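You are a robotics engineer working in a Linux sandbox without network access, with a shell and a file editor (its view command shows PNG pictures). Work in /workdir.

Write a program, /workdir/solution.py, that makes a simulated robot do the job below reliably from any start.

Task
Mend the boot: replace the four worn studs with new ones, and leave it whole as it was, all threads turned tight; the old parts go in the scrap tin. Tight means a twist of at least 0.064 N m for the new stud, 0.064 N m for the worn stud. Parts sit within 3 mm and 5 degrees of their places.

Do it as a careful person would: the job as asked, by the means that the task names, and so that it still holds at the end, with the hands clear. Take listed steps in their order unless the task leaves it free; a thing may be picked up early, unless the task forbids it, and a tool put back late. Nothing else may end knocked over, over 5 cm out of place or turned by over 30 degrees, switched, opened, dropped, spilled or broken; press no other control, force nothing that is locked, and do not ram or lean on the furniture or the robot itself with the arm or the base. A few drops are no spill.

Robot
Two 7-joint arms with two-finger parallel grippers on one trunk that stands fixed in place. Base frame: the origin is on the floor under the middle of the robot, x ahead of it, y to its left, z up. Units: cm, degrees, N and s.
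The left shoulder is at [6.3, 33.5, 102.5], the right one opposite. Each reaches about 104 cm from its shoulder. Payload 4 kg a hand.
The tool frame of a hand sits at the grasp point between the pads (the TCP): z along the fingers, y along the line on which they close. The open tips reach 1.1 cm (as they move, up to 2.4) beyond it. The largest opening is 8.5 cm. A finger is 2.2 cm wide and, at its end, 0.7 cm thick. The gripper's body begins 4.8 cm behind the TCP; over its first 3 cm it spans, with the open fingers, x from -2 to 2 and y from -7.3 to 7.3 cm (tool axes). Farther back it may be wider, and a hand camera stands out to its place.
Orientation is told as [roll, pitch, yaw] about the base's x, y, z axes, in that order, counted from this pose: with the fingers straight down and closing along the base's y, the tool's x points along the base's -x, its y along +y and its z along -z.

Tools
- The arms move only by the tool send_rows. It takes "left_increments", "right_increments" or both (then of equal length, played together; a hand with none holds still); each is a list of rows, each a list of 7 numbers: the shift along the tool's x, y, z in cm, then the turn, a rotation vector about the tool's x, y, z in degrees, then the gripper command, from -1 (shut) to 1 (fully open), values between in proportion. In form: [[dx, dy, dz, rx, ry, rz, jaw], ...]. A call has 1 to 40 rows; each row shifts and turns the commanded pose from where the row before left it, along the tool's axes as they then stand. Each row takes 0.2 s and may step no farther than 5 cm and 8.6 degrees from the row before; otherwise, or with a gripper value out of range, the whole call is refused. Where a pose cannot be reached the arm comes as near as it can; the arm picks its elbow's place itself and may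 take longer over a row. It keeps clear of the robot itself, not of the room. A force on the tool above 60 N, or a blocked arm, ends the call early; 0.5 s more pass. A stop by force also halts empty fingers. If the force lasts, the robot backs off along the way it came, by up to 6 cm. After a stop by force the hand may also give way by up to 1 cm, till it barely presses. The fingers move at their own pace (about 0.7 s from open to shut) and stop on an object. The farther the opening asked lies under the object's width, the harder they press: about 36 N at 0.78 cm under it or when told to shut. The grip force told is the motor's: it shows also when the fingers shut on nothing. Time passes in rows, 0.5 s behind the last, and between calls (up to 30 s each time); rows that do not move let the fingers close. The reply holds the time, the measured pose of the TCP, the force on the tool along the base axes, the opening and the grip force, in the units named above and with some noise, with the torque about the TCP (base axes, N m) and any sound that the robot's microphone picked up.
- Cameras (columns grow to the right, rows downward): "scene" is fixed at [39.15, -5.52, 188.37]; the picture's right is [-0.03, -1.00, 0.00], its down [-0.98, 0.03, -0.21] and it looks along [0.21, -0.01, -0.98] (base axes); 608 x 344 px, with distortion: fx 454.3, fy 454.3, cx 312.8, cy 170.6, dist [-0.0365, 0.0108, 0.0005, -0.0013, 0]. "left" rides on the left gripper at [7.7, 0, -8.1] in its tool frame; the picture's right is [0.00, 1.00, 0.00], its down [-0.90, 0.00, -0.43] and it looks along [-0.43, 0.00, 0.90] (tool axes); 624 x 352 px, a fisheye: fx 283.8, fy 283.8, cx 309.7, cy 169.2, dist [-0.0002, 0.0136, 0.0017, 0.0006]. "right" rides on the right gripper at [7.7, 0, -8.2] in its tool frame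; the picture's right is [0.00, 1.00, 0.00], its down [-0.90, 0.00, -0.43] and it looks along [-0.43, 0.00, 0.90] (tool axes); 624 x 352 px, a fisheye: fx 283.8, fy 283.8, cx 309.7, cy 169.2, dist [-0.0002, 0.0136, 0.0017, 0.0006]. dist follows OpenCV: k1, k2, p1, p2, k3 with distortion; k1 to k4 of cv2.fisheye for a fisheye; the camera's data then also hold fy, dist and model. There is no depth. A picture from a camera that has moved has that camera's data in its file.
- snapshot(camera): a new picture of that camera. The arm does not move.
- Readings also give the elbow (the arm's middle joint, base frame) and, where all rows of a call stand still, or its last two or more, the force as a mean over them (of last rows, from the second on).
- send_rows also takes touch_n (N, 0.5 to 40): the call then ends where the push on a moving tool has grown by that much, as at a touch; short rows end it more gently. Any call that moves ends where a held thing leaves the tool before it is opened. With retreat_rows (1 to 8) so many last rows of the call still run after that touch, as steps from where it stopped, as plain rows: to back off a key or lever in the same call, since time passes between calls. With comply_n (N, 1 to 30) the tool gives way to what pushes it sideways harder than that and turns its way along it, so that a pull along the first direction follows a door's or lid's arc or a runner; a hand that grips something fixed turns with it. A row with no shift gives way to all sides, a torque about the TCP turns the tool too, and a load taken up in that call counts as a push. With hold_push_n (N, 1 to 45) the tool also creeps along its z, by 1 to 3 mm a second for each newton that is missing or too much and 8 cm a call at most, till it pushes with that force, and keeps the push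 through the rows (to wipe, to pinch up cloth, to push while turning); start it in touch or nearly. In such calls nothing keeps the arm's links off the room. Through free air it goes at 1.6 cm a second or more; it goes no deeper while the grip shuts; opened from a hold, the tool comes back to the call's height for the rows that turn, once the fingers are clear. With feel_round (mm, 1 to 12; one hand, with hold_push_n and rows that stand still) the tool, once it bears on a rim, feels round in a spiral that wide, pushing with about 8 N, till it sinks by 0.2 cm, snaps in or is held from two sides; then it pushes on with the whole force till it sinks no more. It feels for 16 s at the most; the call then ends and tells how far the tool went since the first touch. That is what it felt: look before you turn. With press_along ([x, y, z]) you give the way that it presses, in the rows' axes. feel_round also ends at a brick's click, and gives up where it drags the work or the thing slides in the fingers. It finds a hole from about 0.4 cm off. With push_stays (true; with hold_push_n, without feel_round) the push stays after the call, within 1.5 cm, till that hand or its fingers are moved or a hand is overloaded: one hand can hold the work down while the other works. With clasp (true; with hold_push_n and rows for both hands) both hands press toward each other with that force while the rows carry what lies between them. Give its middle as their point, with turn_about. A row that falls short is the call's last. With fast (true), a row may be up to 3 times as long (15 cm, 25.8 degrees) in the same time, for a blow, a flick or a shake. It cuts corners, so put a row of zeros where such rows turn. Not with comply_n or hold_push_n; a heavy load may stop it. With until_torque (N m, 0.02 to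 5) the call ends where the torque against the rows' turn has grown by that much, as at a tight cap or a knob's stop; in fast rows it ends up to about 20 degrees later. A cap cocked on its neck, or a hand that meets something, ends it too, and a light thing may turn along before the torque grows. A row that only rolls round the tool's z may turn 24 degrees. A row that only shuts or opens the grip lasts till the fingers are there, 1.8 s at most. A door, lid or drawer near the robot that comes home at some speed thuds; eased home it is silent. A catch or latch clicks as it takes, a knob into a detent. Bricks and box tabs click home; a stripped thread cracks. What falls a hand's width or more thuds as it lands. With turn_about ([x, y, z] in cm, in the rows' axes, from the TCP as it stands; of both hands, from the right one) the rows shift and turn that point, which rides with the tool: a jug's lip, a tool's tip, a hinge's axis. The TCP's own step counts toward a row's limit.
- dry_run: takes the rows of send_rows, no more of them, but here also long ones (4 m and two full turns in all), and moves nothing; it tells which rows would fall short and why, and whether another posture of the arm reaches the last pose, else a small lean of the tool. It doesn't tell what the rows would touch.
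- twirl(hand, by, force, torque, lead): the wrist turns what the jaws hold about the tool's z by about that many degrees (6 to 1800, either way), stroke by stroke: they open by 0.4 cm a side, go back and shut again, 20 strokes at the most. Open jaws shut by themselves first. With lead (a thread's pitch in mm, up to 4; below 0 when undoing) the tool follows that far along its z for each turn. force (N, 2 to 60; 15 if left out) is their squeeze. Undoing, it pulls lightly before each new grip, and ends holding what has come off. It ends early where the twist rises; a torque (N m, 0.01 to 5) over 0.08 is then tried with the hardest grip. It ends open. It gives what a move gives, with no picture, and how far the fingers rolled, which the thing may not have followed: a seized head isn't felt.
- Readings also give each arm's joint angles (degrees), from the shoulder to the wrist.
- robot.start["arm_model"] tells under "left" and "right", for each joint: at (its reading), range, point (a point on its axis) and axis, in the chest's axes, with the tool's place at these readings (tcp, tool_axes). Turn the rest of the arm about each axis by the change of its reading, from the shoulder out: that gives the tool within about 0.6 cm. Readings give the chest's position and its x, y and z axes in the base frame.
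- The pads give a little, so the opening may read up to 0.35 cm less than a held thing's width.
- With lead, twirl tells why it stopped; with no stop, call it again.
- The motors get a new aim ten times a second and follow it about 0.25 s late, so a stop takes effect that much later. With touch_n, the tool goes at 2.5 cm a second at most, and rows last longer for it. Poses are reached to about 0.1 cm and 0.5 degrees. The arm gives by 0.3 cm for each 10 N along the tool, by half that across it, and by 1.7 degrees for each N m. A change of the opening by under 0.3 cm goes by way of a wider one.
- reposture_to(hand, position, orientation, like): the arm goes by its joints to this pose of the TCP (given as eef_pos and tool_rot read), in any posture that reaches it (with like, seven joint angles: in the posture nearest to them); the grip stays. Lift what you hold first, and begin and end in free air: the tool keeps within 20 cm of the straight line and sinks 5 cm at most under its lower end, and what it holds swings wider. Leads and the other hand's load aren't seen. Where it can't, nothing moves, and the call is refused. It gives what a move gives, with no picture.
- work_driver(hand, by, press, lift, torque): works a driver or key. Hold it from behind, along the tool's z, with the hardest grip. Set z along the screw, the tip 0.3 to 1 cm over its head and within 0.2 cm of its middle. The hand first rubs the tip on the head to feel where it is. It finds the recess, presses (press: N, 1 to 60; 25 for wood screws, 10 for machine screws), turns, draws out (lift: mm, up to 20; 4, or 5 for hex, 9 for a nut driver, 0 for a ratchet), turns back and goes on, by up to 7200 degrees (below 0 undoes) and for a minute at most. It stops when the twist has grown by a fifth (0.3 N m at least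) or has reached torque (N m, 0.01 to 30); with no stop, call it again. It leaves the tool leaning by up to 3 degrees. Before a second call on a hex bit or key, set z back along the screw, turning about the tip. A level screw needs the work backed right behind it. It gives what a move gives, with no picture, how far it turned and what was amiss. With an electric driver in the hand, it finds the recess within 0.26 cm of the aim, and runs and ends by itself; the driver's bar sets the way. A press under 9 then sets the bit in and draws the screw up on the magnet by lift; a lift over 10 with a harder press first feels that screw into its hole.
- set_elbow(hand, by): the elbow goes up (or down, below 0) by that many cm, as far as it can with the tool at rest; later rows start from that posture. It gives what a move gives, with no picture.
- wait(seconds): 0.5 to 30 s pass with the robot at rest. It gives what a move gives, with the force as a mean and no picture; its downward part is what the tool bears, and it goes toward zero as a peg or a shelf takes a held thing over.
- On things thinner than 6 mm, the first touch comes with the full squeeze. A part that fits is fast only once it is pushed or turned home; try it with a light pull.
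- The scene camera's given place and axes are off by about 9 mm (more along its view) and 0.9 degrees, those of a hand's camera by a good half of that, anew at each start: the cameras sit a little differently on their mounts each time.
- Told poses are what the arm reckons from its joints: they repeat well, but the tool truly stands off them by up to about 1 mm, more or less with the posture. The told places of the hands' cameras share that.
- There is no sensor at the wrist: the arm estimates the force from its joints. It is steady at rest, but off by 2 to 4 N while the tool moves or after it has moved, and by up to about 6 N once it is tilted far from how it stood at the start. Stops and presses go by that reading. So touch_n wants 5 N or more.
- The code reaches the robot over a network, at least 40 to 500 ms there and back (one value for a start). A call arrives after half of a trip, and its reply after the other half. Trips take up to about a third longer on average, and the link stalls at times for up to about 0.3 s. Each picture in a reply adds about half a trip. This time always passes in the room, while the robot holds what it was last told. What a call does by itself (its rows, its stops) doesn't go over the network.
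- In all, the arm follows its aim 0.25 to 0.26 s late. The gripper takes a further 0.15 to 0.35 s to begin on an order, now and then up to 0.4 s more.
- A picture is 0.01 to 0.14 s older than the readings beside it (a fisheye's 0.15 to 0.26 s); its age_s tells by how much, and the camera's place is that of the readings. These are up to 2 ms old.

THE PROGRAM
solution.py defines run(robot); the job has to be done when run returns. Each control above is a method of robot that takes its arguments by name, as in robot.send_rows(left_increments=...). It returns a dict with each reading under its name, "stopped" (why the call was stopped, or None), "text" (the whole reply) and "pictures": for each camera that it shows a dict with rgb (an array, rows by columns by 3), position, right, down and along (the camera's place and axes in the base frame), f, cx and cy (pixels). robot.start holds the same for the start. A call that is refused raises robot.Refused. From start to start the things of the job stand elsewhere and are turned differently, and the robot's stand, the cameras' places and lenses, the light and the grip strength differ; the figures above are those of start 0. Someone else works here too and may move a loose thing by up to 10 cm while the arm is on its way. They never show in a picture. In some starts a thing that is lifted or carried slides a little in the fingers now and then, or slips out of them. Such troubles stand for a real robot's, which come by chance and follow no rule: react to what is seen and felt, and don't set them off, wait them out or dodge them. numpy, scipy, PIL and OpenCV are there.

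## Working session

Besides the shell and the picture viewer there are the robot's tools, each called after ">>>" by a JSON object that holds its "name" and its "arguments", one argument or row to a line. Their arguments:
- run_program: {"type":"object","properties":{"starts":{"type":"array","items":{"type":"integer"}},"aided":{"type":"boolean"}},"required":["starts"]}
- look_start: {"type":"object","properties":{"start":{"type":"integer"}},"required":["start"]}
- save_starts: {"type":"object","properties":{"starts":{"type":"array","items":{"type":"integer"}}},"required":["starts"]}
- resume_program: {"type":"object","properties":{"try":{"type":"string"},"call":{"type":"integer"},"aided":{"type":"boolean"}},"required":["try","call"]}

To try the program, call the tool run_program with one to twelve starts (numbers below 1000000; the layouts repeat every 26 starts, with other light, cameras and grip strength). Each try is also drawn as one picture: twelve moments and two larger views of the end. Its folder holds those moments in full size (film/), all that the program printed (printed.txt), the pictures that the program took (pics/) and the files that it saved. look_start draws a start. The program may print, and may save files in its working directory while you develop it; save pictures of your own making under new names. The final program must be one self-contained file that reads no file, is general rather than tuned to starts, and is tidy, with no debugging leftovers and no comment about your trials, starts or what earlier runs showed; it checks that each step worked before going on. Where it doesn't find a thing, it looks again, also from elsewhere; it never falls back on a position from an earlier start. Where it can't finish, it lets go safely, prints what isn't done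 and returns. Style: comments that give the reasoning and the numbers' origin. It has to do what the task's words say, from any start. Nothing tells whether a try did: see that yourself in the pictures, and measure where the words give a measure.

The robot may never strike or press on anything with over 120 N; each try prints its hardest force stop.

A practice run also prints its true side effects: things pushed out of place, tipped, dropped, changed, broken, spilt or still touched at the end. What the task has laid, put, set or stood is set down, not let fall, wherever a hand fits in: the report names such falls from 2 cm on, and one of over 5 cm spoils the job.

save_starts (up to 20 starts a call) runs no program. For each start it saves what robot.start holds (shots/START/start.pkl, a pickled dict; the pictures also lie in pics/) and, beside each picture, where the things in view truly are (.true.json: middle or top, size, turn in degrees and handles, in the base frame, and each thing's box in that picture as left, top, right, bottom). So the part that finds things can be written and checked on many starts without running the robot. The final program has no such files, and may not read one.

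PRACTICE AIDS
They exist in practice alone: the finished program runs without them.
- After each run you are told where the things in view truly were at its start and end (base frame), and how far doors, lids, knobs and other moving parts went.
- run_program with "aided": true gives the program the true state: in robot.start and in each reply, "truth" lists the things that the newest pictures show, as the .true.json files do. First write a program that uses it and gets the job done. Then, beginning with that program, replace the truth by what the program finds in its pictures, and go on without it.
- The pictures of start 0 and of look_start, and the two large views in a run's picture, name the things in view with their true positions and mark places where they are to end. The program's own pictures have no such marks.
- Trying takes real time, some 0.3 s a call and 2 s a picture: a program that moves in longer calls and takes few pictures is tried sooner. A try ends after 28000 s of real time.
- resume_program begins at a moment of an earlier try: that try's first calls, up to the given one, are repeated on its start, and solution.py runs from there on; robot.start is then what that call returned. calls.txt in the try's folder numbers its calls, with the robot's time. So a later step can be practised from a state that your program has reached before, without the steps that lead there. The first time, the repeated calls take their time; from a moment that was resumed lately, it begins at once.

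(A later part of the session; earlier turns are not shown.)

View /workdir/view/m_scene_0.png

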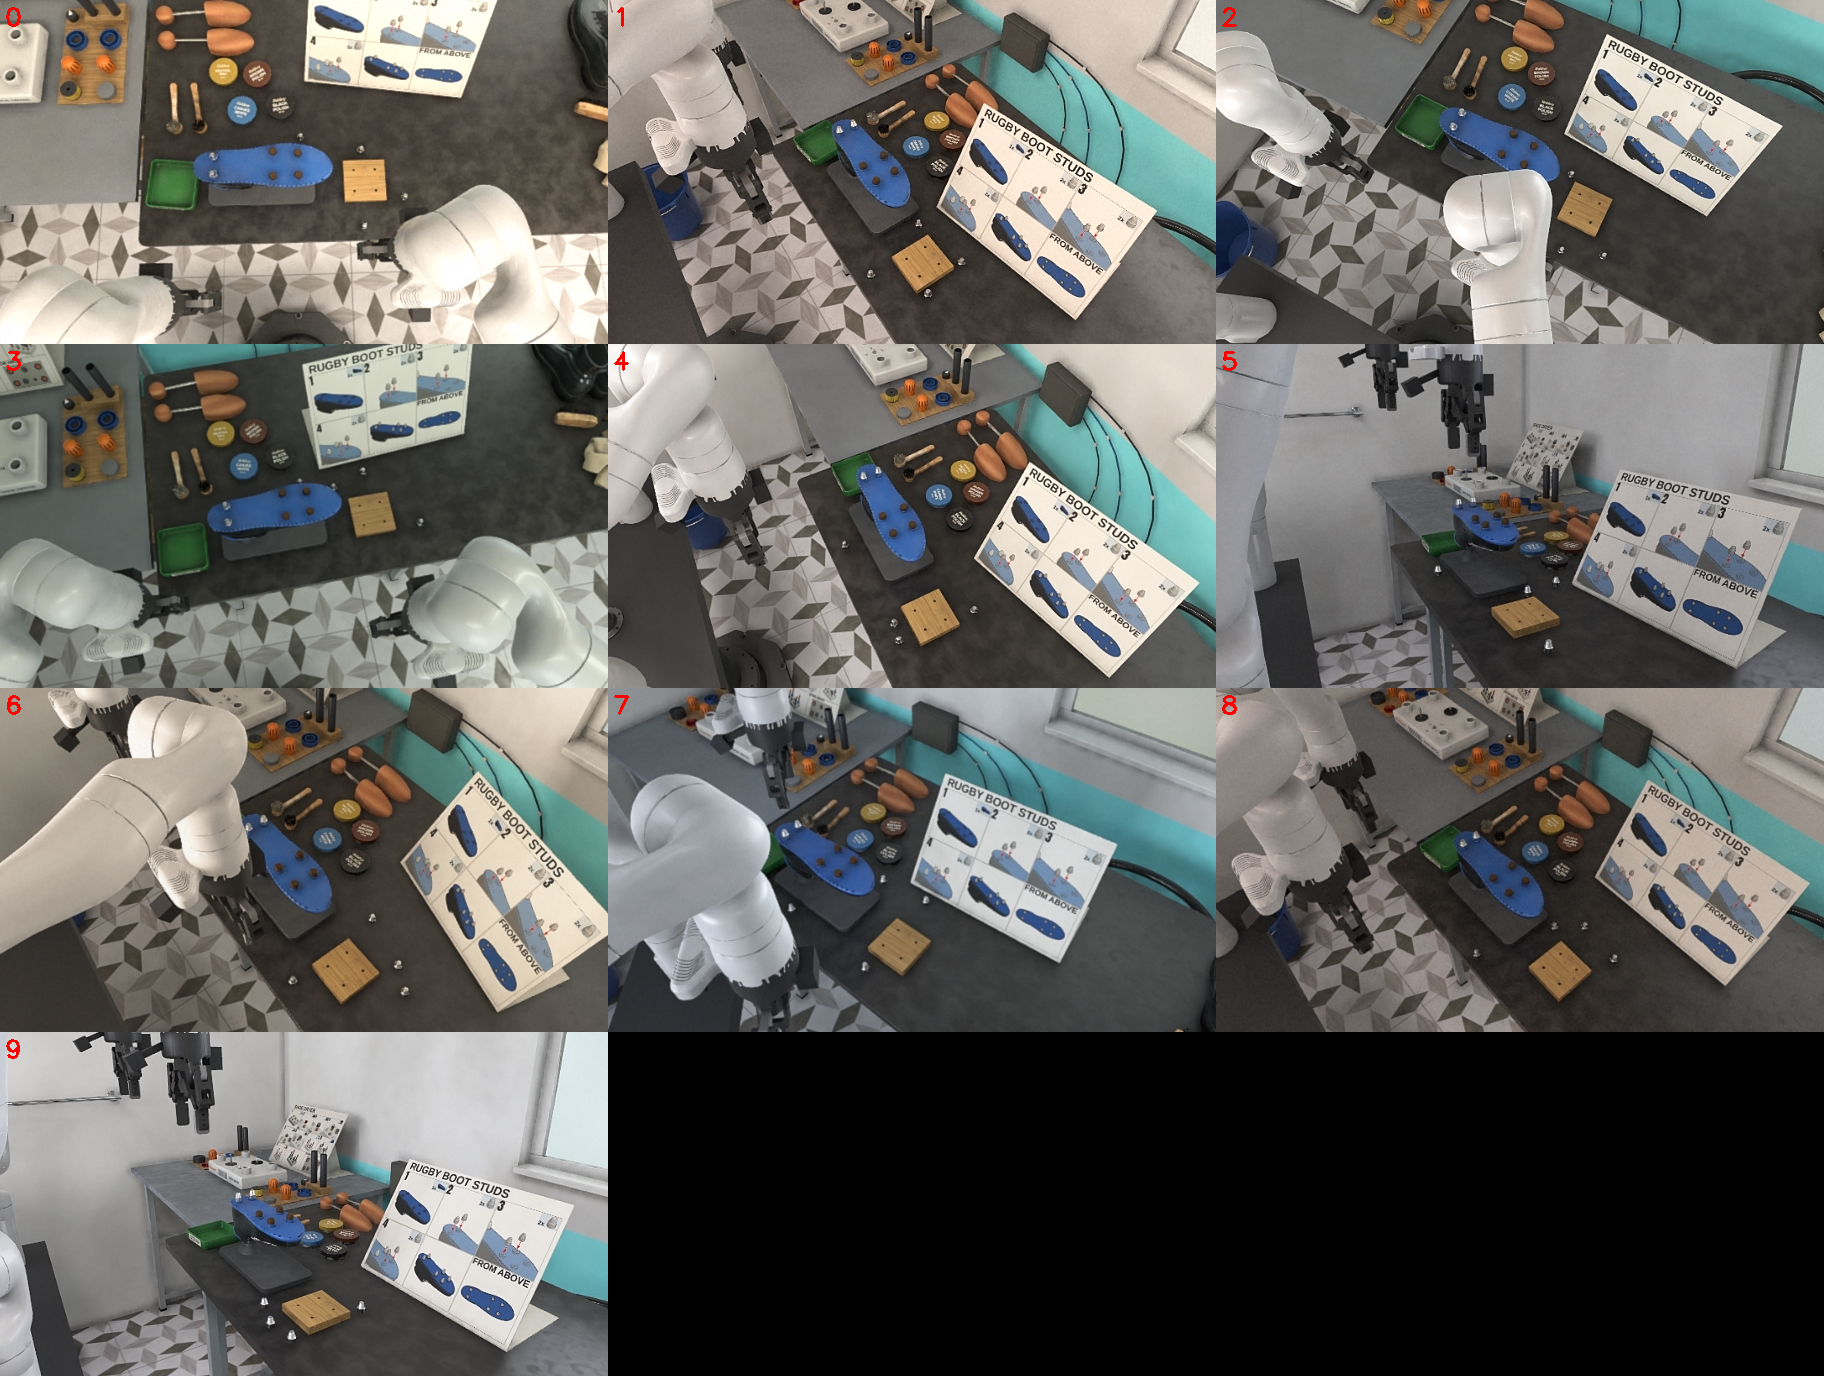

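View /workdir/view/m_scene_1.png

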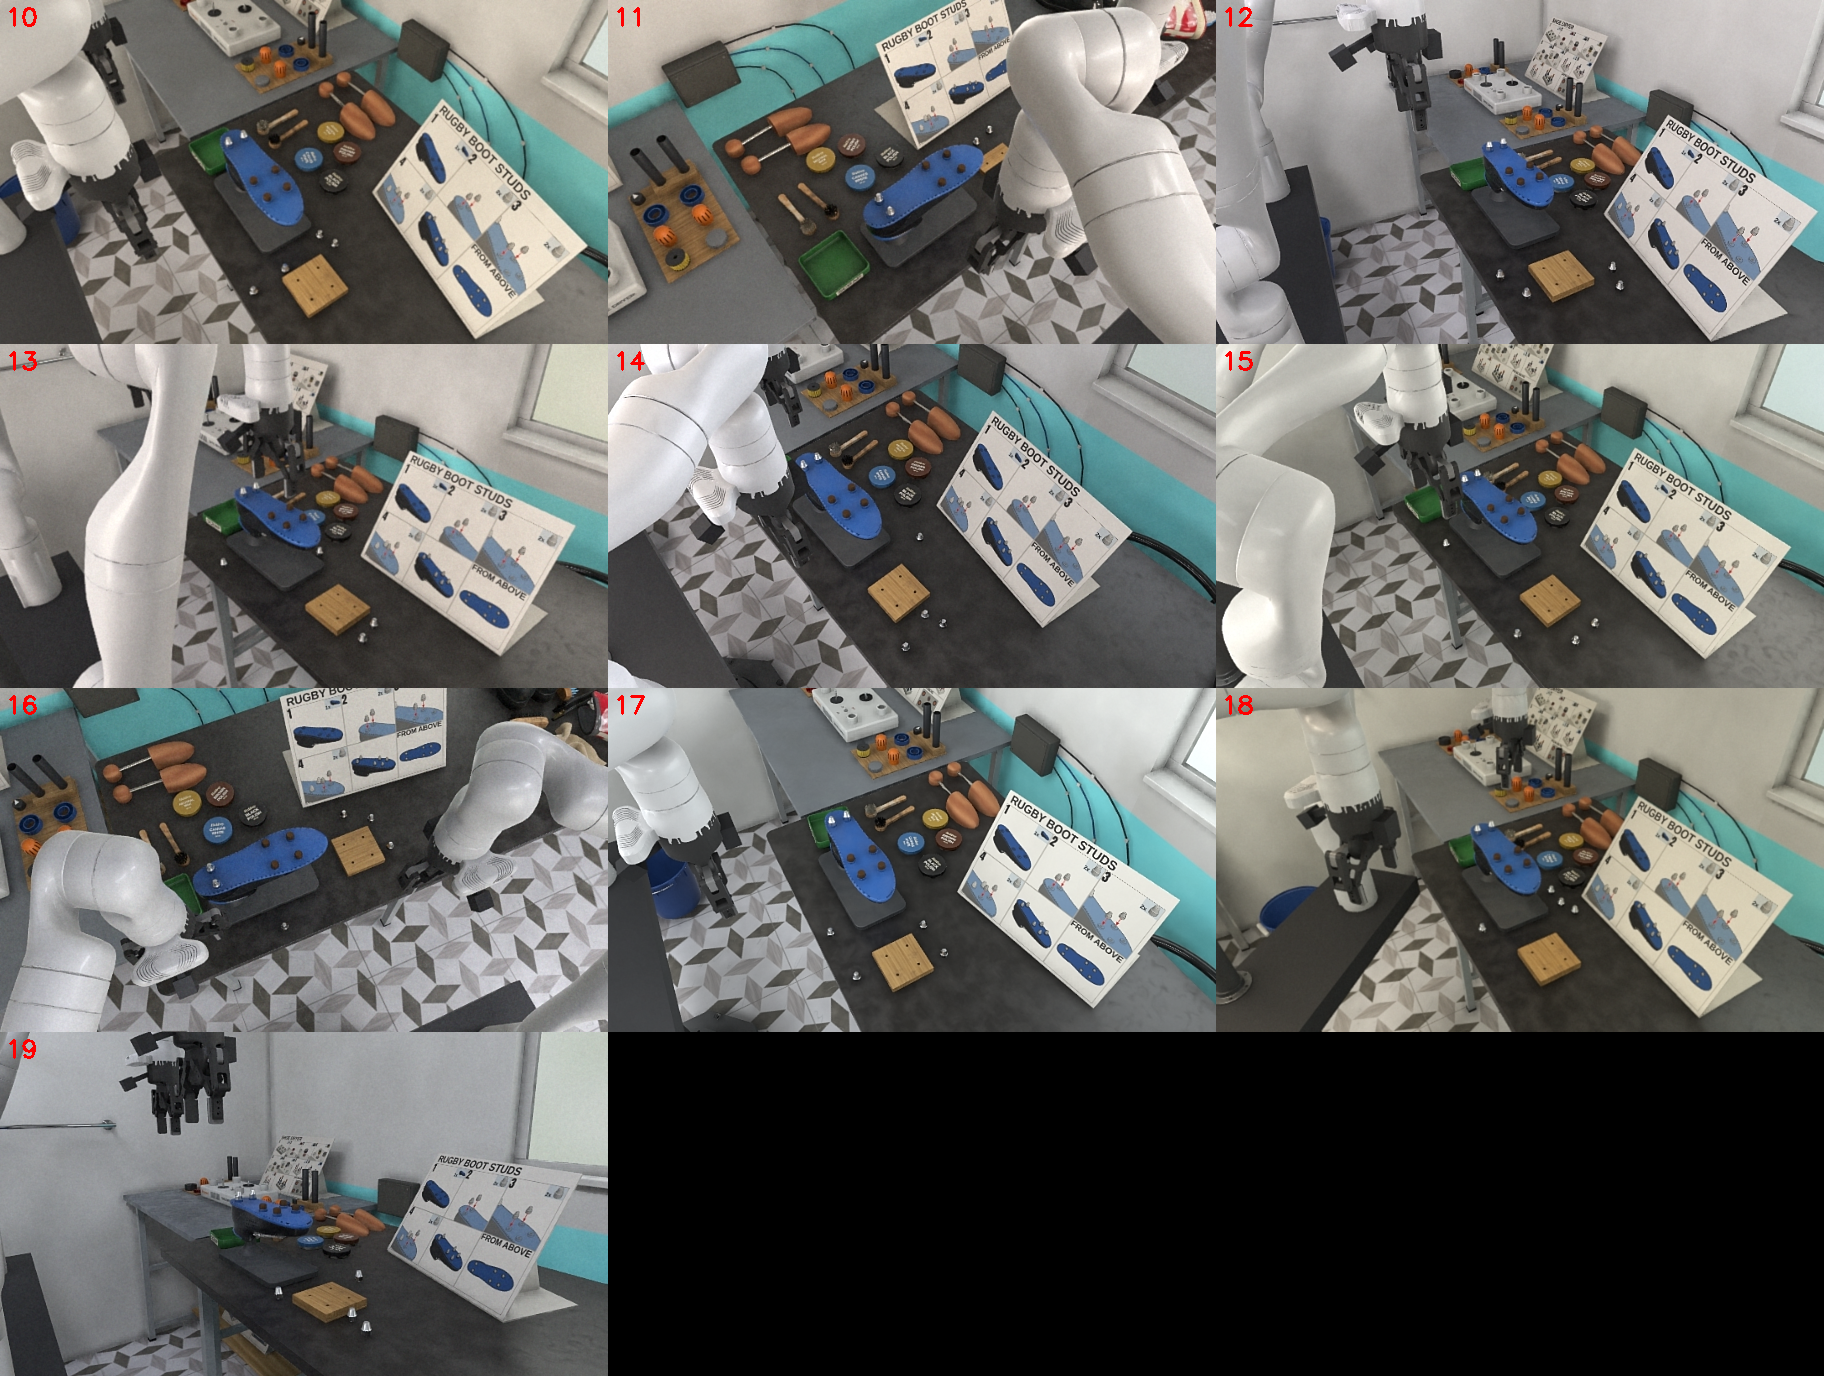

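>>> {"name": "save_starts", "arguments": {
  "starts": [20,21,22,23,24,25,26,27,33,44]
}}

```text
shots/20: start.pkl, pics/000_scene.true.json, pics/000_right.true.json, pics/000_left.true.json
shots/21: start.pkl, pics/000_scene.true.json, pics/000_right.true.json, pics/000_left.true.json
shots/22: start.pkl, pics/000_scene.true.json, pics/000_right.true.json, pics/000_left.true.json
shots/23: start.pkl, pics/000_scene.true.json, pics/000_right.true.json, pics/000_left.true.json
shots/24: start.pkl, pics/000_scene.true.json, pics/000_right.true.json, pics/000_left.true.json
shots/25: start.pkl, pics/000_scene.true.json, pics/000_right.true.json, pics/000_left.true.json
shots/26: start.pkl, pics/000_scene.true.json, pics/000_right.true.json, pics/000_left.true.json
shots/27: start.pkl, pics/000_scene.true.json, pics/000_right.true.json, pics/000_left.true.json
shots/33: start.pkl, pics/000_scene.true.json, pics/000_right.true.json, pics/000_left.true.json
shots/44: start.pkl, pics/000_scene.true.json, pics/000_right.true.json, pics/000_left.true.json
```

```bash
cd /workdir; python3 - <<'E'
import json,pickle,numpy as np,cv2
for s in [20,21,22,23,24,25,26,27,33,44]:
    d=pickle.load(open(f'/workdir/shots/{s}/start.pkl','rb'))
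    print('==',s,d['left_eef_pos'],d['right_eef_pos'],d['left_tool_rot'],d['right_tool_rot'],d['pictures']['scene']['position'])
    seen={}
    for c in ['scene','left','right']:
        for t in json.load(open(f'/workdir/shots/{s}/pics/000_{c}.true.json'))['things']:
            seen[(t['name'],tuple(t.get('centre',t.get('top'))))]=t
    print('  '+'; '.join(f"{k[0]} {list(k[1])} y{t['yaw']}" for k,t in sorted(seen.items()) if k[1][2]<90))
d=pickle.load(open('shots/9/start.pkl','rb'))
im=d['pictures']['scene']['rgb'][:,:,::-1]
cv2.imwrite('view/a.png',cv2.resize(im[110:330,180:580],None,fx=4,fy=4,interpolation=cv2.INTER_CUBIC))
E
```

```text
== 20 [36.61, 8.72, 117.78] [37.3, -26.96, 112.91] [0.0, 0.0, 0.0] [0.0, -0.1, 0.0] [ 22.66 -62.21 168.16]
  new stud [49.6, -33.6, 76.3] y-156.0; new stud [57.4, -39.2, 76.3] y26.0; new stud [67.2, -41.0, 76.3] y167.0; new stud [68.1, -34.6, 76.3] y-31.0; rugby boot [61.9, -5.8, 85.9] y-90.0; scrap tin [63.0, 18.1, 75.4] y-82.0; stud block [60.5, -30.0, 75.9] y-90.0
== 21 [42.38, 17.8, 112.13] [41.14, -20.54, 115.23] [0.0, 0.0, 0.0] [0.1, -0.1, 0.0] [ 44.66 -18.96 191.27]
  iron boot jack [67.0, 1.0, 82.0] y-90.0; new stud [54.7, -32.4, 76.3] y-35.0; new stud [55.4, -0.1, 76.3] y57.0; new stud [63.2, -36.9, 76.3] y112.0; new stud [79.6, -18.8, 76.3] y-74.0; rugby boot [66.9, -0.8, 85.9] y-90.0; scrap tin [62.1, 22.4, 75.4] y-86.0; scrap tin [62.1, 22.4, 76.4] y-86.0
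== 22 [37.13, 5.81, 118.32] [45.28, -30.01, 110.52] [0.1, 0.0, 0.0] [0.0, 0.0, 0.0] [ 40.94 -94.1  154.56]
  iron boot jack [62.0, -9.0, 82.0] y-90.0; new stud [51.4, -17.6, 76.3] y-18.0; new stud [53.0, -29.3, 76.3] y-149.0; new stud [58.7, -44.6, 76.3] y-103.0; new stud [73.5, -16.1, 76.3] y-88.0; rugby boot [61.9, -10.8, 85.9] y-90.0; scrap tin [57.9, 13.6, 75.4] y-95.0; stud block [60.5, -35.0, 75.9] y-90.0
== 23 [39.38, 23.81, 113.94] [42.43, -17.75, 113.49] [-0.1, -0.1, -0.1] [0.0, 0.0, -0.1] [ 24.57   6.14 186.57]
  iron boot jack [62.0, 11.0, 82.0] y-90.0; new stud [52.2, -10.1, 76.3] y-84.0; new stud [62.0, -22.5, 76.3] y-15.0; new stud [72.7, -12.1, 76.3] y-122.0; rugby boot [61.9, 9.2, 85.9] y-90.0; scrap tin [57.9, 32.6, 75.4] y-88.0; scrap tin [57.9, 32.6, 76.4] y-88.0; stud block [60.5, -15.0, 75.9] y-90.0
== 24 [35.46, 41.16, 118.35] [37.02, 6.49, 118.02] [0.0, 0.1, 0.0] [-0.1, 0.0, 0.1] [ 69.43 -37.54 167.16]
  iron boot jack [50.2, 44.6, 82.0] y-45.0; new stud [65.9, 45.1, 76.3] y14.0; new stud [68.5, 33.9, 76.3] y-61.0; new stud [74.6, 17.5, 76.3] y75.0; new stud [80.0, 21.0, 76.3] y100.0; rugby boot [51.4, 43.3, 85.9] y-45.0; scrap tin [31.3, 57.6, 75.4] y-47.0
== 25 [40.37, 22.1, 112.52] [36.8, -7.8, 115.56] [0.0, 0.0, 0.0] [0.0, 0.0, 0.0] [ 23.83 -55.65 172.64]
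  iron boot jack [57.0, 6.0, 82.0] y-90.0; new stud [44.9, -25.3, 76.3] y-145.0; new stud [47.5, 10.9, 76.3] y-60.0; new stud [66.0, -23.5, 76.3] y-65.0; new stud [69.2, -8.1, 76.3] y-112.0; rugby boot [56.9, 4.2, 85.9] y-90.0; scrap tin [52.4, 28.4, 75.4] y-81.0; scrap tin [52.4, 28.4, 76.4] y-81.0
== 26 [42.4, 17.76, 115.43] [33.59, -16.92, 117.64] [0.0, 0.0, 0.0] [0.0, 0.1, -0.1] [  3.27 -61.06 143.43]
  iron boot jack [62.0, 6.0, 82.0] y-90.0; new stud [49.2, -19.3, 76.3] y-147.0; new stud [56.2, -29.8, 76.3] y22.0; new stud [68.7, -19.5, 76.3] y-29.0; new stud [72.4, -4.1, 76.3] y47.0; rugby boot [61.9, 4.2, 85.9] y-90.0; scrap tin [60.7, 28.2, 75.4] y-96.0; scrap tin [60.7, 28.2, 76.4] y-96.0
== 27 [44.93, 9.74, 112.3] [39.79, -23.03, 112.14] [0.0, 0.0, 0.0] [0.0, 0.0, 0.0] [ 14.72 -81.74 142.24]
  iron boot jack [67.0, -4.0, 82.0] y-90.0; new stud [54.1, -25.6, 76.3] y-85.0; new stud [62.1, -37.0, 76.3] y100.0; new stud [70.8, -20.7, 76.3] y120.0; new stud [73.0, -35.2, 76.3] y2.0; rugby boot [66.9, -5.8, 85.9] y-90.0; scrap tin [63.6, 18.2, 75.4] y-84.0; scrap tin [63.6, 18.2, 76.4] y-84.0; stud block [65.5, -30.0, 75.9] y-90.0
== 33 [38.63, 49.44, 111.85] [45.29, 8.01, 108.25] [0.1, 0.1, 0.3] [0.0, 0.0, 0.0] [ 26.49   4.79 183.7 ]
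  black polish lid [53.0, 61.5, 76.4] y-35.0; canvas white lid [45.3, 67.9, 76.4] y-60.0; iron boot jack [36.1, 51.6, 82.0] y-45.0; new stud [27.6, 45.7, 76.3] y-170.0; new stud [45.2, 27.4, 76.3] y-143.0; new stud [50.8, 52.4, 76.3] y-82.0; new stud [61.0, 44.3, 76.3] y13.0; rugby boot [37.3, 50.3, 85.9] y-45.0; scrap tin [18.4, 65.2, 75.4] y-49.0; stud block [53.4, 32.2, 75.9] y-45.0
== 44 [26.54, 37.49, 111.52] [37.58, 2.02, 111.23] [0.0, 0.0, 0.0] [0.2, -0.1, 0.0] [ 59.72 -42.42 152.43]
  iron boot jack [43.1, 44.5, 82.0] y-45.0; new stud [42.8, 29.8, 76.3] y150.0; new stud [55.8, 47.7, 76.3] y-142.0; new stud [59.4, 43.7, 76.3] y-90.0; new stud [63.4, 41.7, 76.3] y-128.0; rugby boot [44.3, 43.3, 85.9] y-45.0; scrap tin [28.5, 60.3, 75.4] y-48.0; scrap tin [28.5, 60.3, 76.4] y-48.0
```

View /workdir/view/a.png

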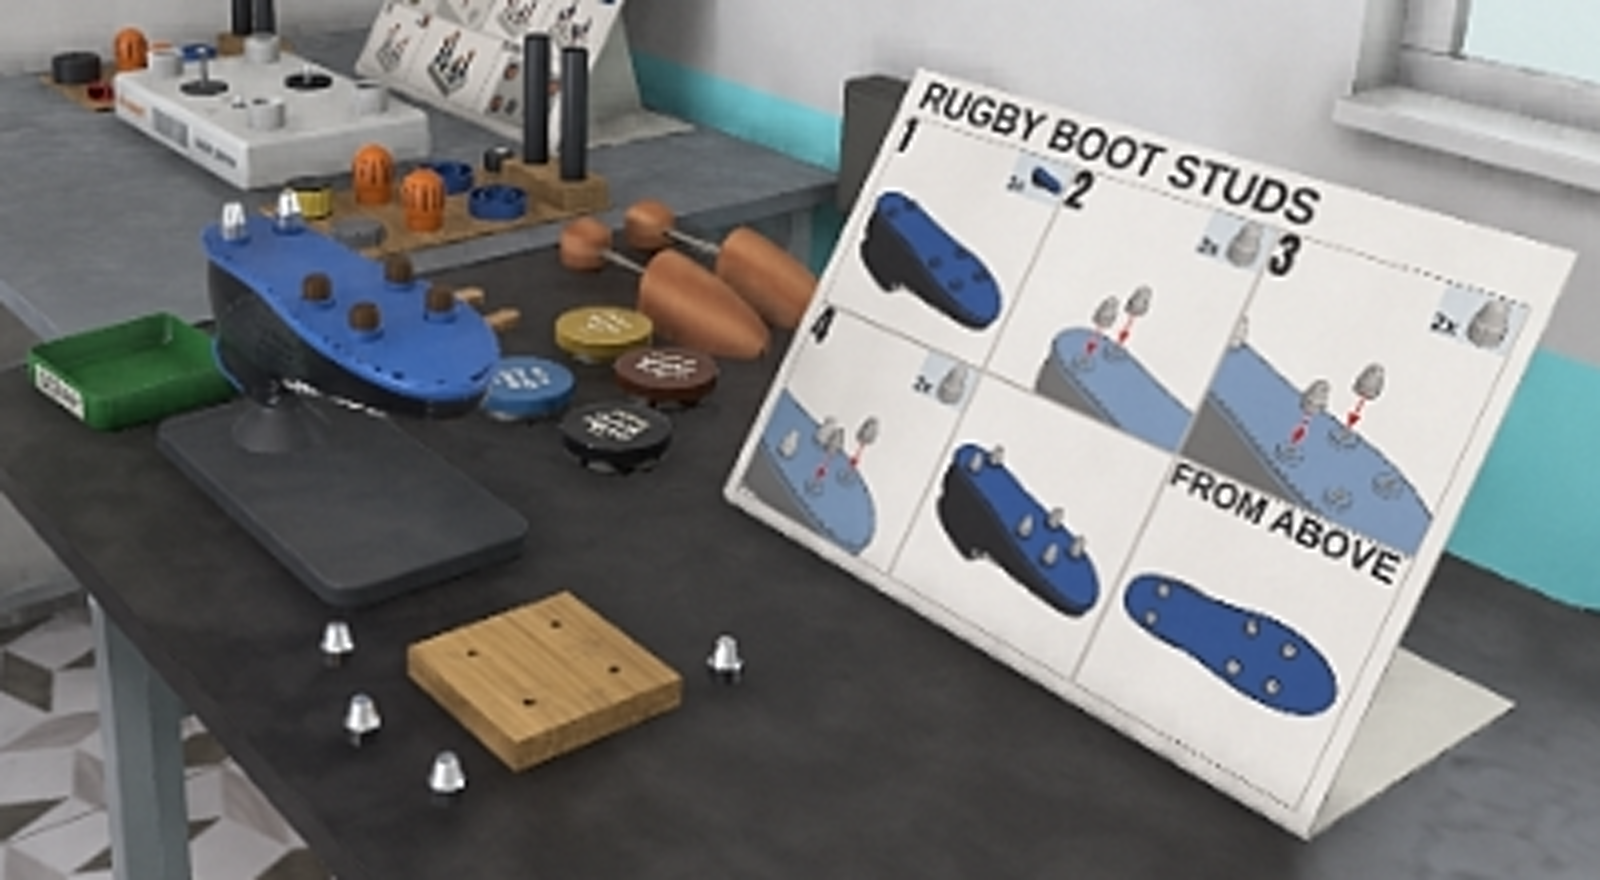

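```bash
cd /workdir; mkdir -p dev; cat > dev/base.py <<'E'
import numpy as np, cv2, pickle, time
from scipy.spatial.transform import Rotation as Rot
R0=np.diag([-1.,1,-1])
def rpy2R(rpy): return Rot.from_euler('xyz',rpy,degrees=True).as_matrix()@R0
def R2rpy(R): return Rot.from_matrix(R@R0).as_euler('xyz',degrees=True)
def down(yaw): return rpy2R([0,0,yaw])
def jaw_of(w): return float(np.clip(w/8.5*2-1,-1,1))
class Bot:
    def __init__(s,robot):
        s.r=robot; s.last=robot.start; s.jaw={'left':1.,'right':1.}; s.log=[]
        for h in s.jaw:
            if s.last[h+'_gripper_force']>5: s.jaw[h]=-1.
            else: s.jaw[h]=jaw_of(s.last[h+'_gripper_width'])
    def pose(s,h): return np.array(s.last[h+'_eef_pos'],float),rpy2R(s.last[h+'_tool_rot'])
    def show(s,tag,h):
        r=s.last
        print(tag,'t',r['clock'],r[h+'_eef_pos'],r[h+'_tool_rot'],'F',r[h+'_contact_force'],'T',r[h+'_ft_torque'],'w',r[h+'_gripper_width'],r[h+'_gripper_force'],'q',r[h+'_joint angles'],'stop',r['stopped'])
    def call(s,name,**k):
        r=getattr(s.r,name)(**k)
        if 'left_eef_pos' in r: s.last=r
        return r
    def rows(s,h,p,R,jaw=None,step=3.,astep=8.,start=None):
        p0,Ra=start or s.pose(h)
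        if jaw is not None: s.jaw[h]=jaw
        p=np.array(p,float)
        rv=Rot.from_matrix(Ra.T@R).as_rotvec()
        n=int(max(1,np.ceil(np.linalg.norm(p-p0)/step),np.ceil(np.degrees(np.linalg.norm(rv))/astep)))
        out=[];Rc=Ra
        for i in range(n):
            out.append([*(Rc.T@(p-p0)/n),*np.degrees(rv/n),s.jaw[h]])
            Rc=Rc@Rot.from_rotvec(rv/n).as_matrix()
        return [[float(v) for v in r] for r in out]
    def go(s,h,p,R,jaw=None,step=3.,astep=8.,**k):
        rows=s.rows(h,p,R,jaw,step,astep)
        for i in range(0,len(rows),40):
            r=s.call('send_rows',**{h+'_increments':rows[i:i+40]},**k)
            if r['stopped']: break
        return r
    def grip(s,h,jaw,n=1):
        s.jaw[h]=jaw
        return s.call('send_rows',**{h+'_increments':[[0,0,0,0,0,0,jaw]]*n})
    def snap(s,cam,name=None):
        r=s.call('snapshot',camera=cam)
        if name: pickle.dump(r,open(name+'.pkl','wb'))
        return r
E
cat > dev/e1.py <<'E'
def run(robot):
    b=Bot(robot); h='right'
    print([m for m in dir(robot) if not m.startswith('_')])
    r=b.go(h,[55,-20,105],down(0)); print(r['text']); print(r.keys(), r['pictures'].keys())
    r=b.snap(h,'a0'); print(r['text'], r['pictures'].keys())
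    r=b.go(h,[62,-1,105],down(0)); b.snap(h,'a1')
    r=b.go(h,[59.3,-3.7,96],down(0)); b.show('low',h); b.snap(h,'a2')
    r=b.grip(h,jaw_of(3.0)); b.show('g',h); b.snap(h,'a3')
    r=b.grip(h,-1); b.show('g',h); b.snap(h,'a4')
    r=b.grip(h,1)
    r=b.go(h,[55,-25,100],down(0))
    r=b.go(h,[56.2,-29.8,90],down(0)); b.snap(h,'a5')
    r=b.go(h,[56.2,-29.8,81],down(0)); b.show('low',h); b.snap(h,'a6')
    r=b.go(h,[56.2,-29.8,90],down(0))
    r=b.go(h,[52,-29.8,83],rpy2R([0,-40,0])); b.show('tilt',h); b.snap(h,'a7')
    r=b.go(h,[52,-29.8,100],down(0))
    r=robot.dry_run(right_increments=b.rows(h,[79.6,-18.8,78],down(0),step=100)); print(r)
    r=robot.dry_run(right_increments=b.rows(h,[69.6,-18.8,78],down(0),step=100)); print(r)
E
cat dev/base.py dev/e1.py > solution.py
```

```text
(no output)
```

>>> {"name": "run_program", "arguments": {
  "starts": [0],
  "aided": true
}}

```text
start 0: the program ran to its end; ended at 28 s after 22 calls; force stops 0; side effects: none; picture: runs/004_start0/film.png
truly, at the start (base frame, cm): new stud middle [56.2, -29.8, 76.3], turned 22.0 degrees; new stud middle [72.4, -4.1, 76.3], turned 47.0 degrees; new stud middle [68.7, -19.5, 76.3], turned -29.0 degrees; new stud middle [49.2, -19.3, 76.3], turned -147.0 degrees; new stud middle [60.0, 15.0, 91.4], turned -90.0 degrees; new stud middle [64.0, 15.0, 91.4], turned -90.0 degrees; worn stud middle [59.2, 1.9, 91.0], turned -90.0 degrees; worn stud middle [64.8, 1.9, 91.0], turned -90.0 degrees; worn stud middle [59.3, -3.7, 91.0], turned -90.0 degrees; worn stud middle [64.3, -3.7, 91.0], turned -90.0 degrees; scrap tin top [60.7, 28.2, 75.4], turned -96.0 degrees; rugby boot middle [61.9, 4.2, 85.9], turned -90.0 degrees; stud block middle [60.5,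 -20.0, 75.9], turned -90.0 degrees
truly, at the end (base frame, cm): new stud middle [56.2, -29.8, 76.3], turned 22.0 degrees; new stud middle [72.4, -4.1, 76.3], turned 47.0 degrees; new stud middle [68.7, -19.5, 76.3], turned -29.0 degrees; new stud middle [49.2, -19.3, 76.3], turned -147.0 degrees; new stud middle [60.0, 15.0, 91.4], turned -90.0 degrees; new stud middle [64.0, 15.0, 91.4], turned -90.0 degrees; worn stud middle [59.2, 1.9, 91.0], turned -90.0 degrees; worn stud middle [64.8, 1.9, 91.0], turned -90.0 degrees; worn stud middle [59.3, -3.7, 91.0], turned -90.0 degrees; worn stud middle [64.3, -3.7, 91.0], turned -90.0 degrees; scrap tin top [60.7, 28.2, 75.4], turned -96.0 degrees; stud block middle [60.5, -20.0, 75.9], turned -90.0 degrees; rugby boot middle [61.9, 4.2, 85.9], turned -90.0 degrees; iron boot jack middle [62.0, 6.0, 82.0], turned -90.0 degrees
, 91.0], 'size': [1.8, 1.8, 1.7], 'yaw': -90.0, 'tilt': 0, 'foot_top_z': [90.2, 91.8]}, {'name': 'scrap tin', 'top': [60.7, 28.2, 75.4], 'size': [11.4, 11.4], 'yaw': -96.0}, {'name': 'stud block', 'centre': [60.5, -20.0, 75.9], 'size': [10.4, 10.4, 1.8], 'yaw': -90.0, 'tilt': 0, 'foot_top_z': [75.0, 76.8]}, {'name': 'rugby boot', 'centre': [61.9, 4.2, 85.9], 'size': [31.2, 10.0, 9.4], 'yaw': -90.0, 'tilt': 0, 'foot_top_z': [81.1, 90.7]}, {'name': 'iron boot jack', 'centre': [62.0, 6.0, 82.0], 'size': [27.0, 14.0, 14.1], 'yaw': -90.0, 'tilt': 0, 'foot_top_z': [75.0, 89.1]}], 'pictures': {}}
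{'stopped': None, 'text': 'every row is in reach', 'every row is in reach': '', 'truth': [{'name': 'new stud', 'centre': [56.2, -29.8, 76.3], 'size': [1.8, 1.8, 2.6], 'yaw': 22.0, 'tilt': 0, 'foot_top_z': [75.0, 77.6]}, {'name': 'new stud', 'centre': [72.4, -4.1, 76.3], 'size': [1.8, 1.8, 2.6], 'yaw': 47.0, 'tilt': 0, 'foot_top_z': [75.0, 77.6]}, {'name': 'new stud', 'centre': [68.7, -19.5, 76.3], 'size': [1.8, 1.8, 2.6], 'yaw': -29.0, 'tilt': 0, 'foot_top_z': [75.0, 77.6]}, {'name': 'new stud', 'centre': [49.2, -19.3, 76.3], 'size': [1.8, 1.8, 2.6], 'yaw': -147.0, 'tilt': 0, 'foot_top_z': [75.0, 77.6]}, {'name': 'new stud', 'centre': [60.0, 15.0, 91.4], 'size': [1.8, 1.8, 2.6], 'yaw': -90.0, 'tilt': 0, 'foot_top_z': [90.0, 92.7]}, {'name': 'new stud', 'centre': [64.0, 15.0, 91.4], 'size': [1.8, 1.8, 2.6], 'yaw': -90.0, 'tilt': 0, 'foot_top_z': [90.0, 92.7]}, {'name': 'worn stud', 'centre': [59.2, 1.9, 91.0], 'size': [1.8, 1.8, 1.7], 'yaw': -90.0, 'tilt': 0, 'foot_top_z': [90.1, 91.8]}, {'name': 'worn stud', 'centre': [64.8, 1.9, 91.0], 'size': [1.8, 1.8, 1.7], 'yaw': -90.0, 'tilt': 0, 'foot_top_z': [90.1, 91.8]}, {'name': 'worn stud', 'centre': [59.3, -3.7, 91.0], 'size': [1.8, 1.8, 1.7], 'yaw': -90.0, 'tilt': 0, 'foot_top_z': [90.2, 91.8]}, {'name': 'worn stud', 'centre': [64.3, -3.7, 91.0], 'size': [1.8, 1.8, 1.7], 'yaw': -90.0, 'tilt': 0, 'foot_top_z': [90.2, 91.8]}, {'name': 'scrap tin', 'top': [60.7, 28.2, 75.4], 'size': [11.4, 11.4], 'yaw': -96.0}, {'name': 'stud block', 'centre': [60.5, -20.0, 75.9], 'size': [10.4, 10.4, 1.8], 'yaw': -90.0, 'tilt': 0, 'foot_top_z': [75.0, 76.8]}, {'name': 'rugby boot', 'centre': [61.9, 4.2, 85.9], 'size': [31.2, 10.0, 9.4], 'yaw': -90.0, 'tilt': 0, 'foot_top_z': [81.1, 90.7]}, {'name': 'iron boot jack', 'centre': [62.0, 6.0, 82.0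], 'size': [27.0, 14.0, 14.1], 'yaw': -90.0, 'tilt': 0, 'foot_top_z': [75.0, 89.1]}], 'pictures': {}}
```

```bash
cd /workdir; ls -R runs/004_start0 | head -70; cut -c1-420 runs/004_start0/printed.txt; cat runs/004_start0/calls.txt | cut -c1-200
```

```text
runs/004_start0:
a0.pkl
a1.pkl
a2.pkl
a3.pkl
a4.pkl
a5.pkl
a6.pkl
a7.pkl
calls.txt
film
film.png
pics
printed.txt
solution.py

runs/004_start0/film:
00_0s.png
01_0s.png
02_7s.png
03_7s.png
04_13s.png
05_13s.png
06_19s.png
07_19s.png
08_25s.png
09_25s.png
10_28s.png
11_28s.png

runs/004_start0/pics:
000_left.json
000_left.png
000_right.json
000_right.png
000_scene.json
000_scene.png
002_right.json
002_right.png
004_right.json
004_right.png
007_right.json
007_right.png
009_right.json
009_right.png
011_right.json
011_right.png
016_right.json
016_right.png
019_right.json
019_right.png
023_right.json
023_right.png
['Refused', 'start']
clock: 1.9
left_eef_pos: [34.86, 14.14, 118.65]
left_tool_rot: [0.0, 0.0, 0.0]
left_contact_force: [-0.6, 0.0, 0.4]
left_ft_torque: [0.0, -0.15, -0.01]
left_gripper_width: 8.52
left_gripper_force: 0.1
left_joint angles: [28.9, 4.9, -4.6, 75.7, 0.4, 99.4, 146.6]
left_elbow: [9.3, 31.79, 144.41]
right_eef_pos: [54.96, -19.93, 105.01]
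right_tool_rot: [0.0, 0.1, 0.0]
right_contact_force: [-1.2, 0.7, 0.2]
right_ft_torque: [0.02, -0.05, 0.0]
right_gripper_width: 8.52
right_gripper_force: 0.0
right_joint angles: [-7.7, 33.4, -42.5, 68.2, 21.8, 86.2, 148.7]
right_elbow: [28.5, -36.71, 137.8]
right joints allow a turn about the tool's z of: [360.0, -50.0]
chest position: [-0.0, 0.01, 102.47]
chest axes: [[1.0, 0.0, 0.0001], [0.0, 1.0, 0.0], [-0.0001, 0.0, 1.0]]
dict_keys(['stopped', 'text', 'clock', 'left_eef_pos', 'left_tool_rot', 'left_contact_force', 'left_ft_torque', 'left_gripper_width', 'left_gripper_force', 'left_joint angles', 'left_elbow', 'right_eef_pos', 'right_tool_rot', 'right_contact_force', 'right_ft_torque', 'right_gripper_width', 'right_gripper_force', 'right_joint angles', 'right_elbow', "right joints allow a turn about the tool's z of", 'chest position', 
taken dict_keys(['right'])
low t 6.6 [59.2, -3.76, 96.04] [0.0, -0.2, 0.0] F [0.1, -0.3, 0.2] T [0.18, 0.14, 0.1] w 8.52 0.0 q [14.3, 49.5, -37.2, 53.9, 27.6, 83.7, 136.2] stop None
g t 8.6 [59.23, -3.77, 96.0] [0.0, -0.1, 0.0] F [-0.1, -0.3, 0.0] T [0.19, 0.1, 0.08] w 2.96 0.0 q [14.3, 49.6, -37.1, 53.8, 27.6, 83.8, 136.3] stop None
g t 10.8 [59.23, -3.77, 96.0] [0.0, -0.1, 0.0] F [-0.1, -0.1, 0.5] T [0.16, 0.09, 0.07] w 0.0 28.7 q [14.3, 49.6, -37.1, 53.8, 27.6, 83.8, 136.3] stop None
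low t 18.9 [56.15, -29.76, 80.98] [-0.1, 0.2, 0.0] F [-0.6, 0.7, 0.7] T [-0.13, -0.14, -0.02] w 8.52 0.0 q [-17.1, 47.3, -35.0, 92.0, 32.6, 51.5, 150.0] stop None
tilt t 24.7 [51.93, -29.74, 83.0] [0.2, -40.2, -0.1] F [0.5, -2.0, -0.2] T [0.16, 0.21, 0.19] w 8.52 0.1 q [-40.2, 70.6, -81.0, 139.4, 124.5, 78.4, 71.7] stop None
{'stopped': None, 'text': 'right hand would fall short: row 1 (row 1: joint 4 at its end (1 is at the shoulder); short by 2.1 cm and 0.0 degrees; no clear posture reaches the last pose from here; it does with the tool turned by [0.0, -15.0, 0.0] degrees about the base axes)', 'right hand would fall short': 'row 1 (row 1: joint 4 at its end (1 is at the shoulder); short by 2.1 cm and 0.0 degrees; no clear posture reac
{'stopped': None, 'text': 'every row is in reach', 'every row is in reach': '', 'truth': [{'name': 'new stud', 'centre': [56.2, -29.8, 76.3], 'size': [1.8, 1.8, 2.6], 'yaw': 22.0, 'tilt': 0, 'foot_top_z': [75.0, 77.6]}, {'name': 'new stud', 'centre': [72.4, -4.1, 76.3], 'size': [1.8, 1.8, 2.6], 'yaw': 47.0, 'tilt': 0, 'foot_top_z': [75.0, 77.6]}, {'name': 'new stud', 'centre': [68.7, -19.5, 76.3], 'size': [1.8, 1.8, 
1 1.9 s send_rows
2 2.2 s snapshot
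3 4.5 s send_rows
4 4.8 s snapshot
5 6.6 s send_rows
6 6.9 s snapshot
7 8.6 s send_rows
8 8.8 s snapshot
9 10.8 s send_rows
10 11.0 s snapshot
11 12.9 s send_rows
12 15.3 s send_rows
13 16.9 s send_rows
14 17.2 s snapshot
15 18.9 s send_rows
16 19.1 s snapshot
17 20.9 s send_rows
18 24.7 s send_rows
19 25.0 s snapshot
20 27.4 s send_rows
21 27.7 s dry_run
22 27.9 s dry_run
```

```bash
cd /workdir; cat > dev/mont.py <<'E'
import sys,cv2,numpy as np,pickle
# usage: mont.py out cols scale crop(x0,y0,x1,y1|-) files...
out,cols,sc,crop=sys.argv[1],int(sys.argv[2]),float(sys.argv[3]),sys.argv[4]
ims=[]
for f in sys.argv[5:]:
    if f.endswith('.pkl'):
        r=pickle.load(open(f,'rb')); im=list(r['pictures'].values())[0]['rgb'][:,:,::-1].copy()
    else: im=cv2.imread(f)
    if crop!='-':
        x0,y0,x1,y1=map(int,crop.split(',')); im=im[y0:y1,x0:x1]
    im=cv2.resize(im,None,fx=sc,fy=sc,interpolation=cv2.INTER_CUBIC if sc>=1 else cv2.INTER_AREA)
    if ims: im=cv2.resize(im,ims[0].shape[1::-1])
    cv2.putText(im,f.split('/')[-1].rsplit('.',1)[0],(4,14),0,0.45,(0,255,255),1)
    ims.append(im)
while len(ims)%cols: ims.append(np.zeros_like(ims[0]))
cv2.imwrite(out,np.vstack([np.hstack(ims[i:i+cols]) for i in range(0,len(ims),cols)]))
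E
python3 dev/mont.py view/a.png 2 1.4 - runs/004_start0/a?.pkl
```

```text
(no output)
```

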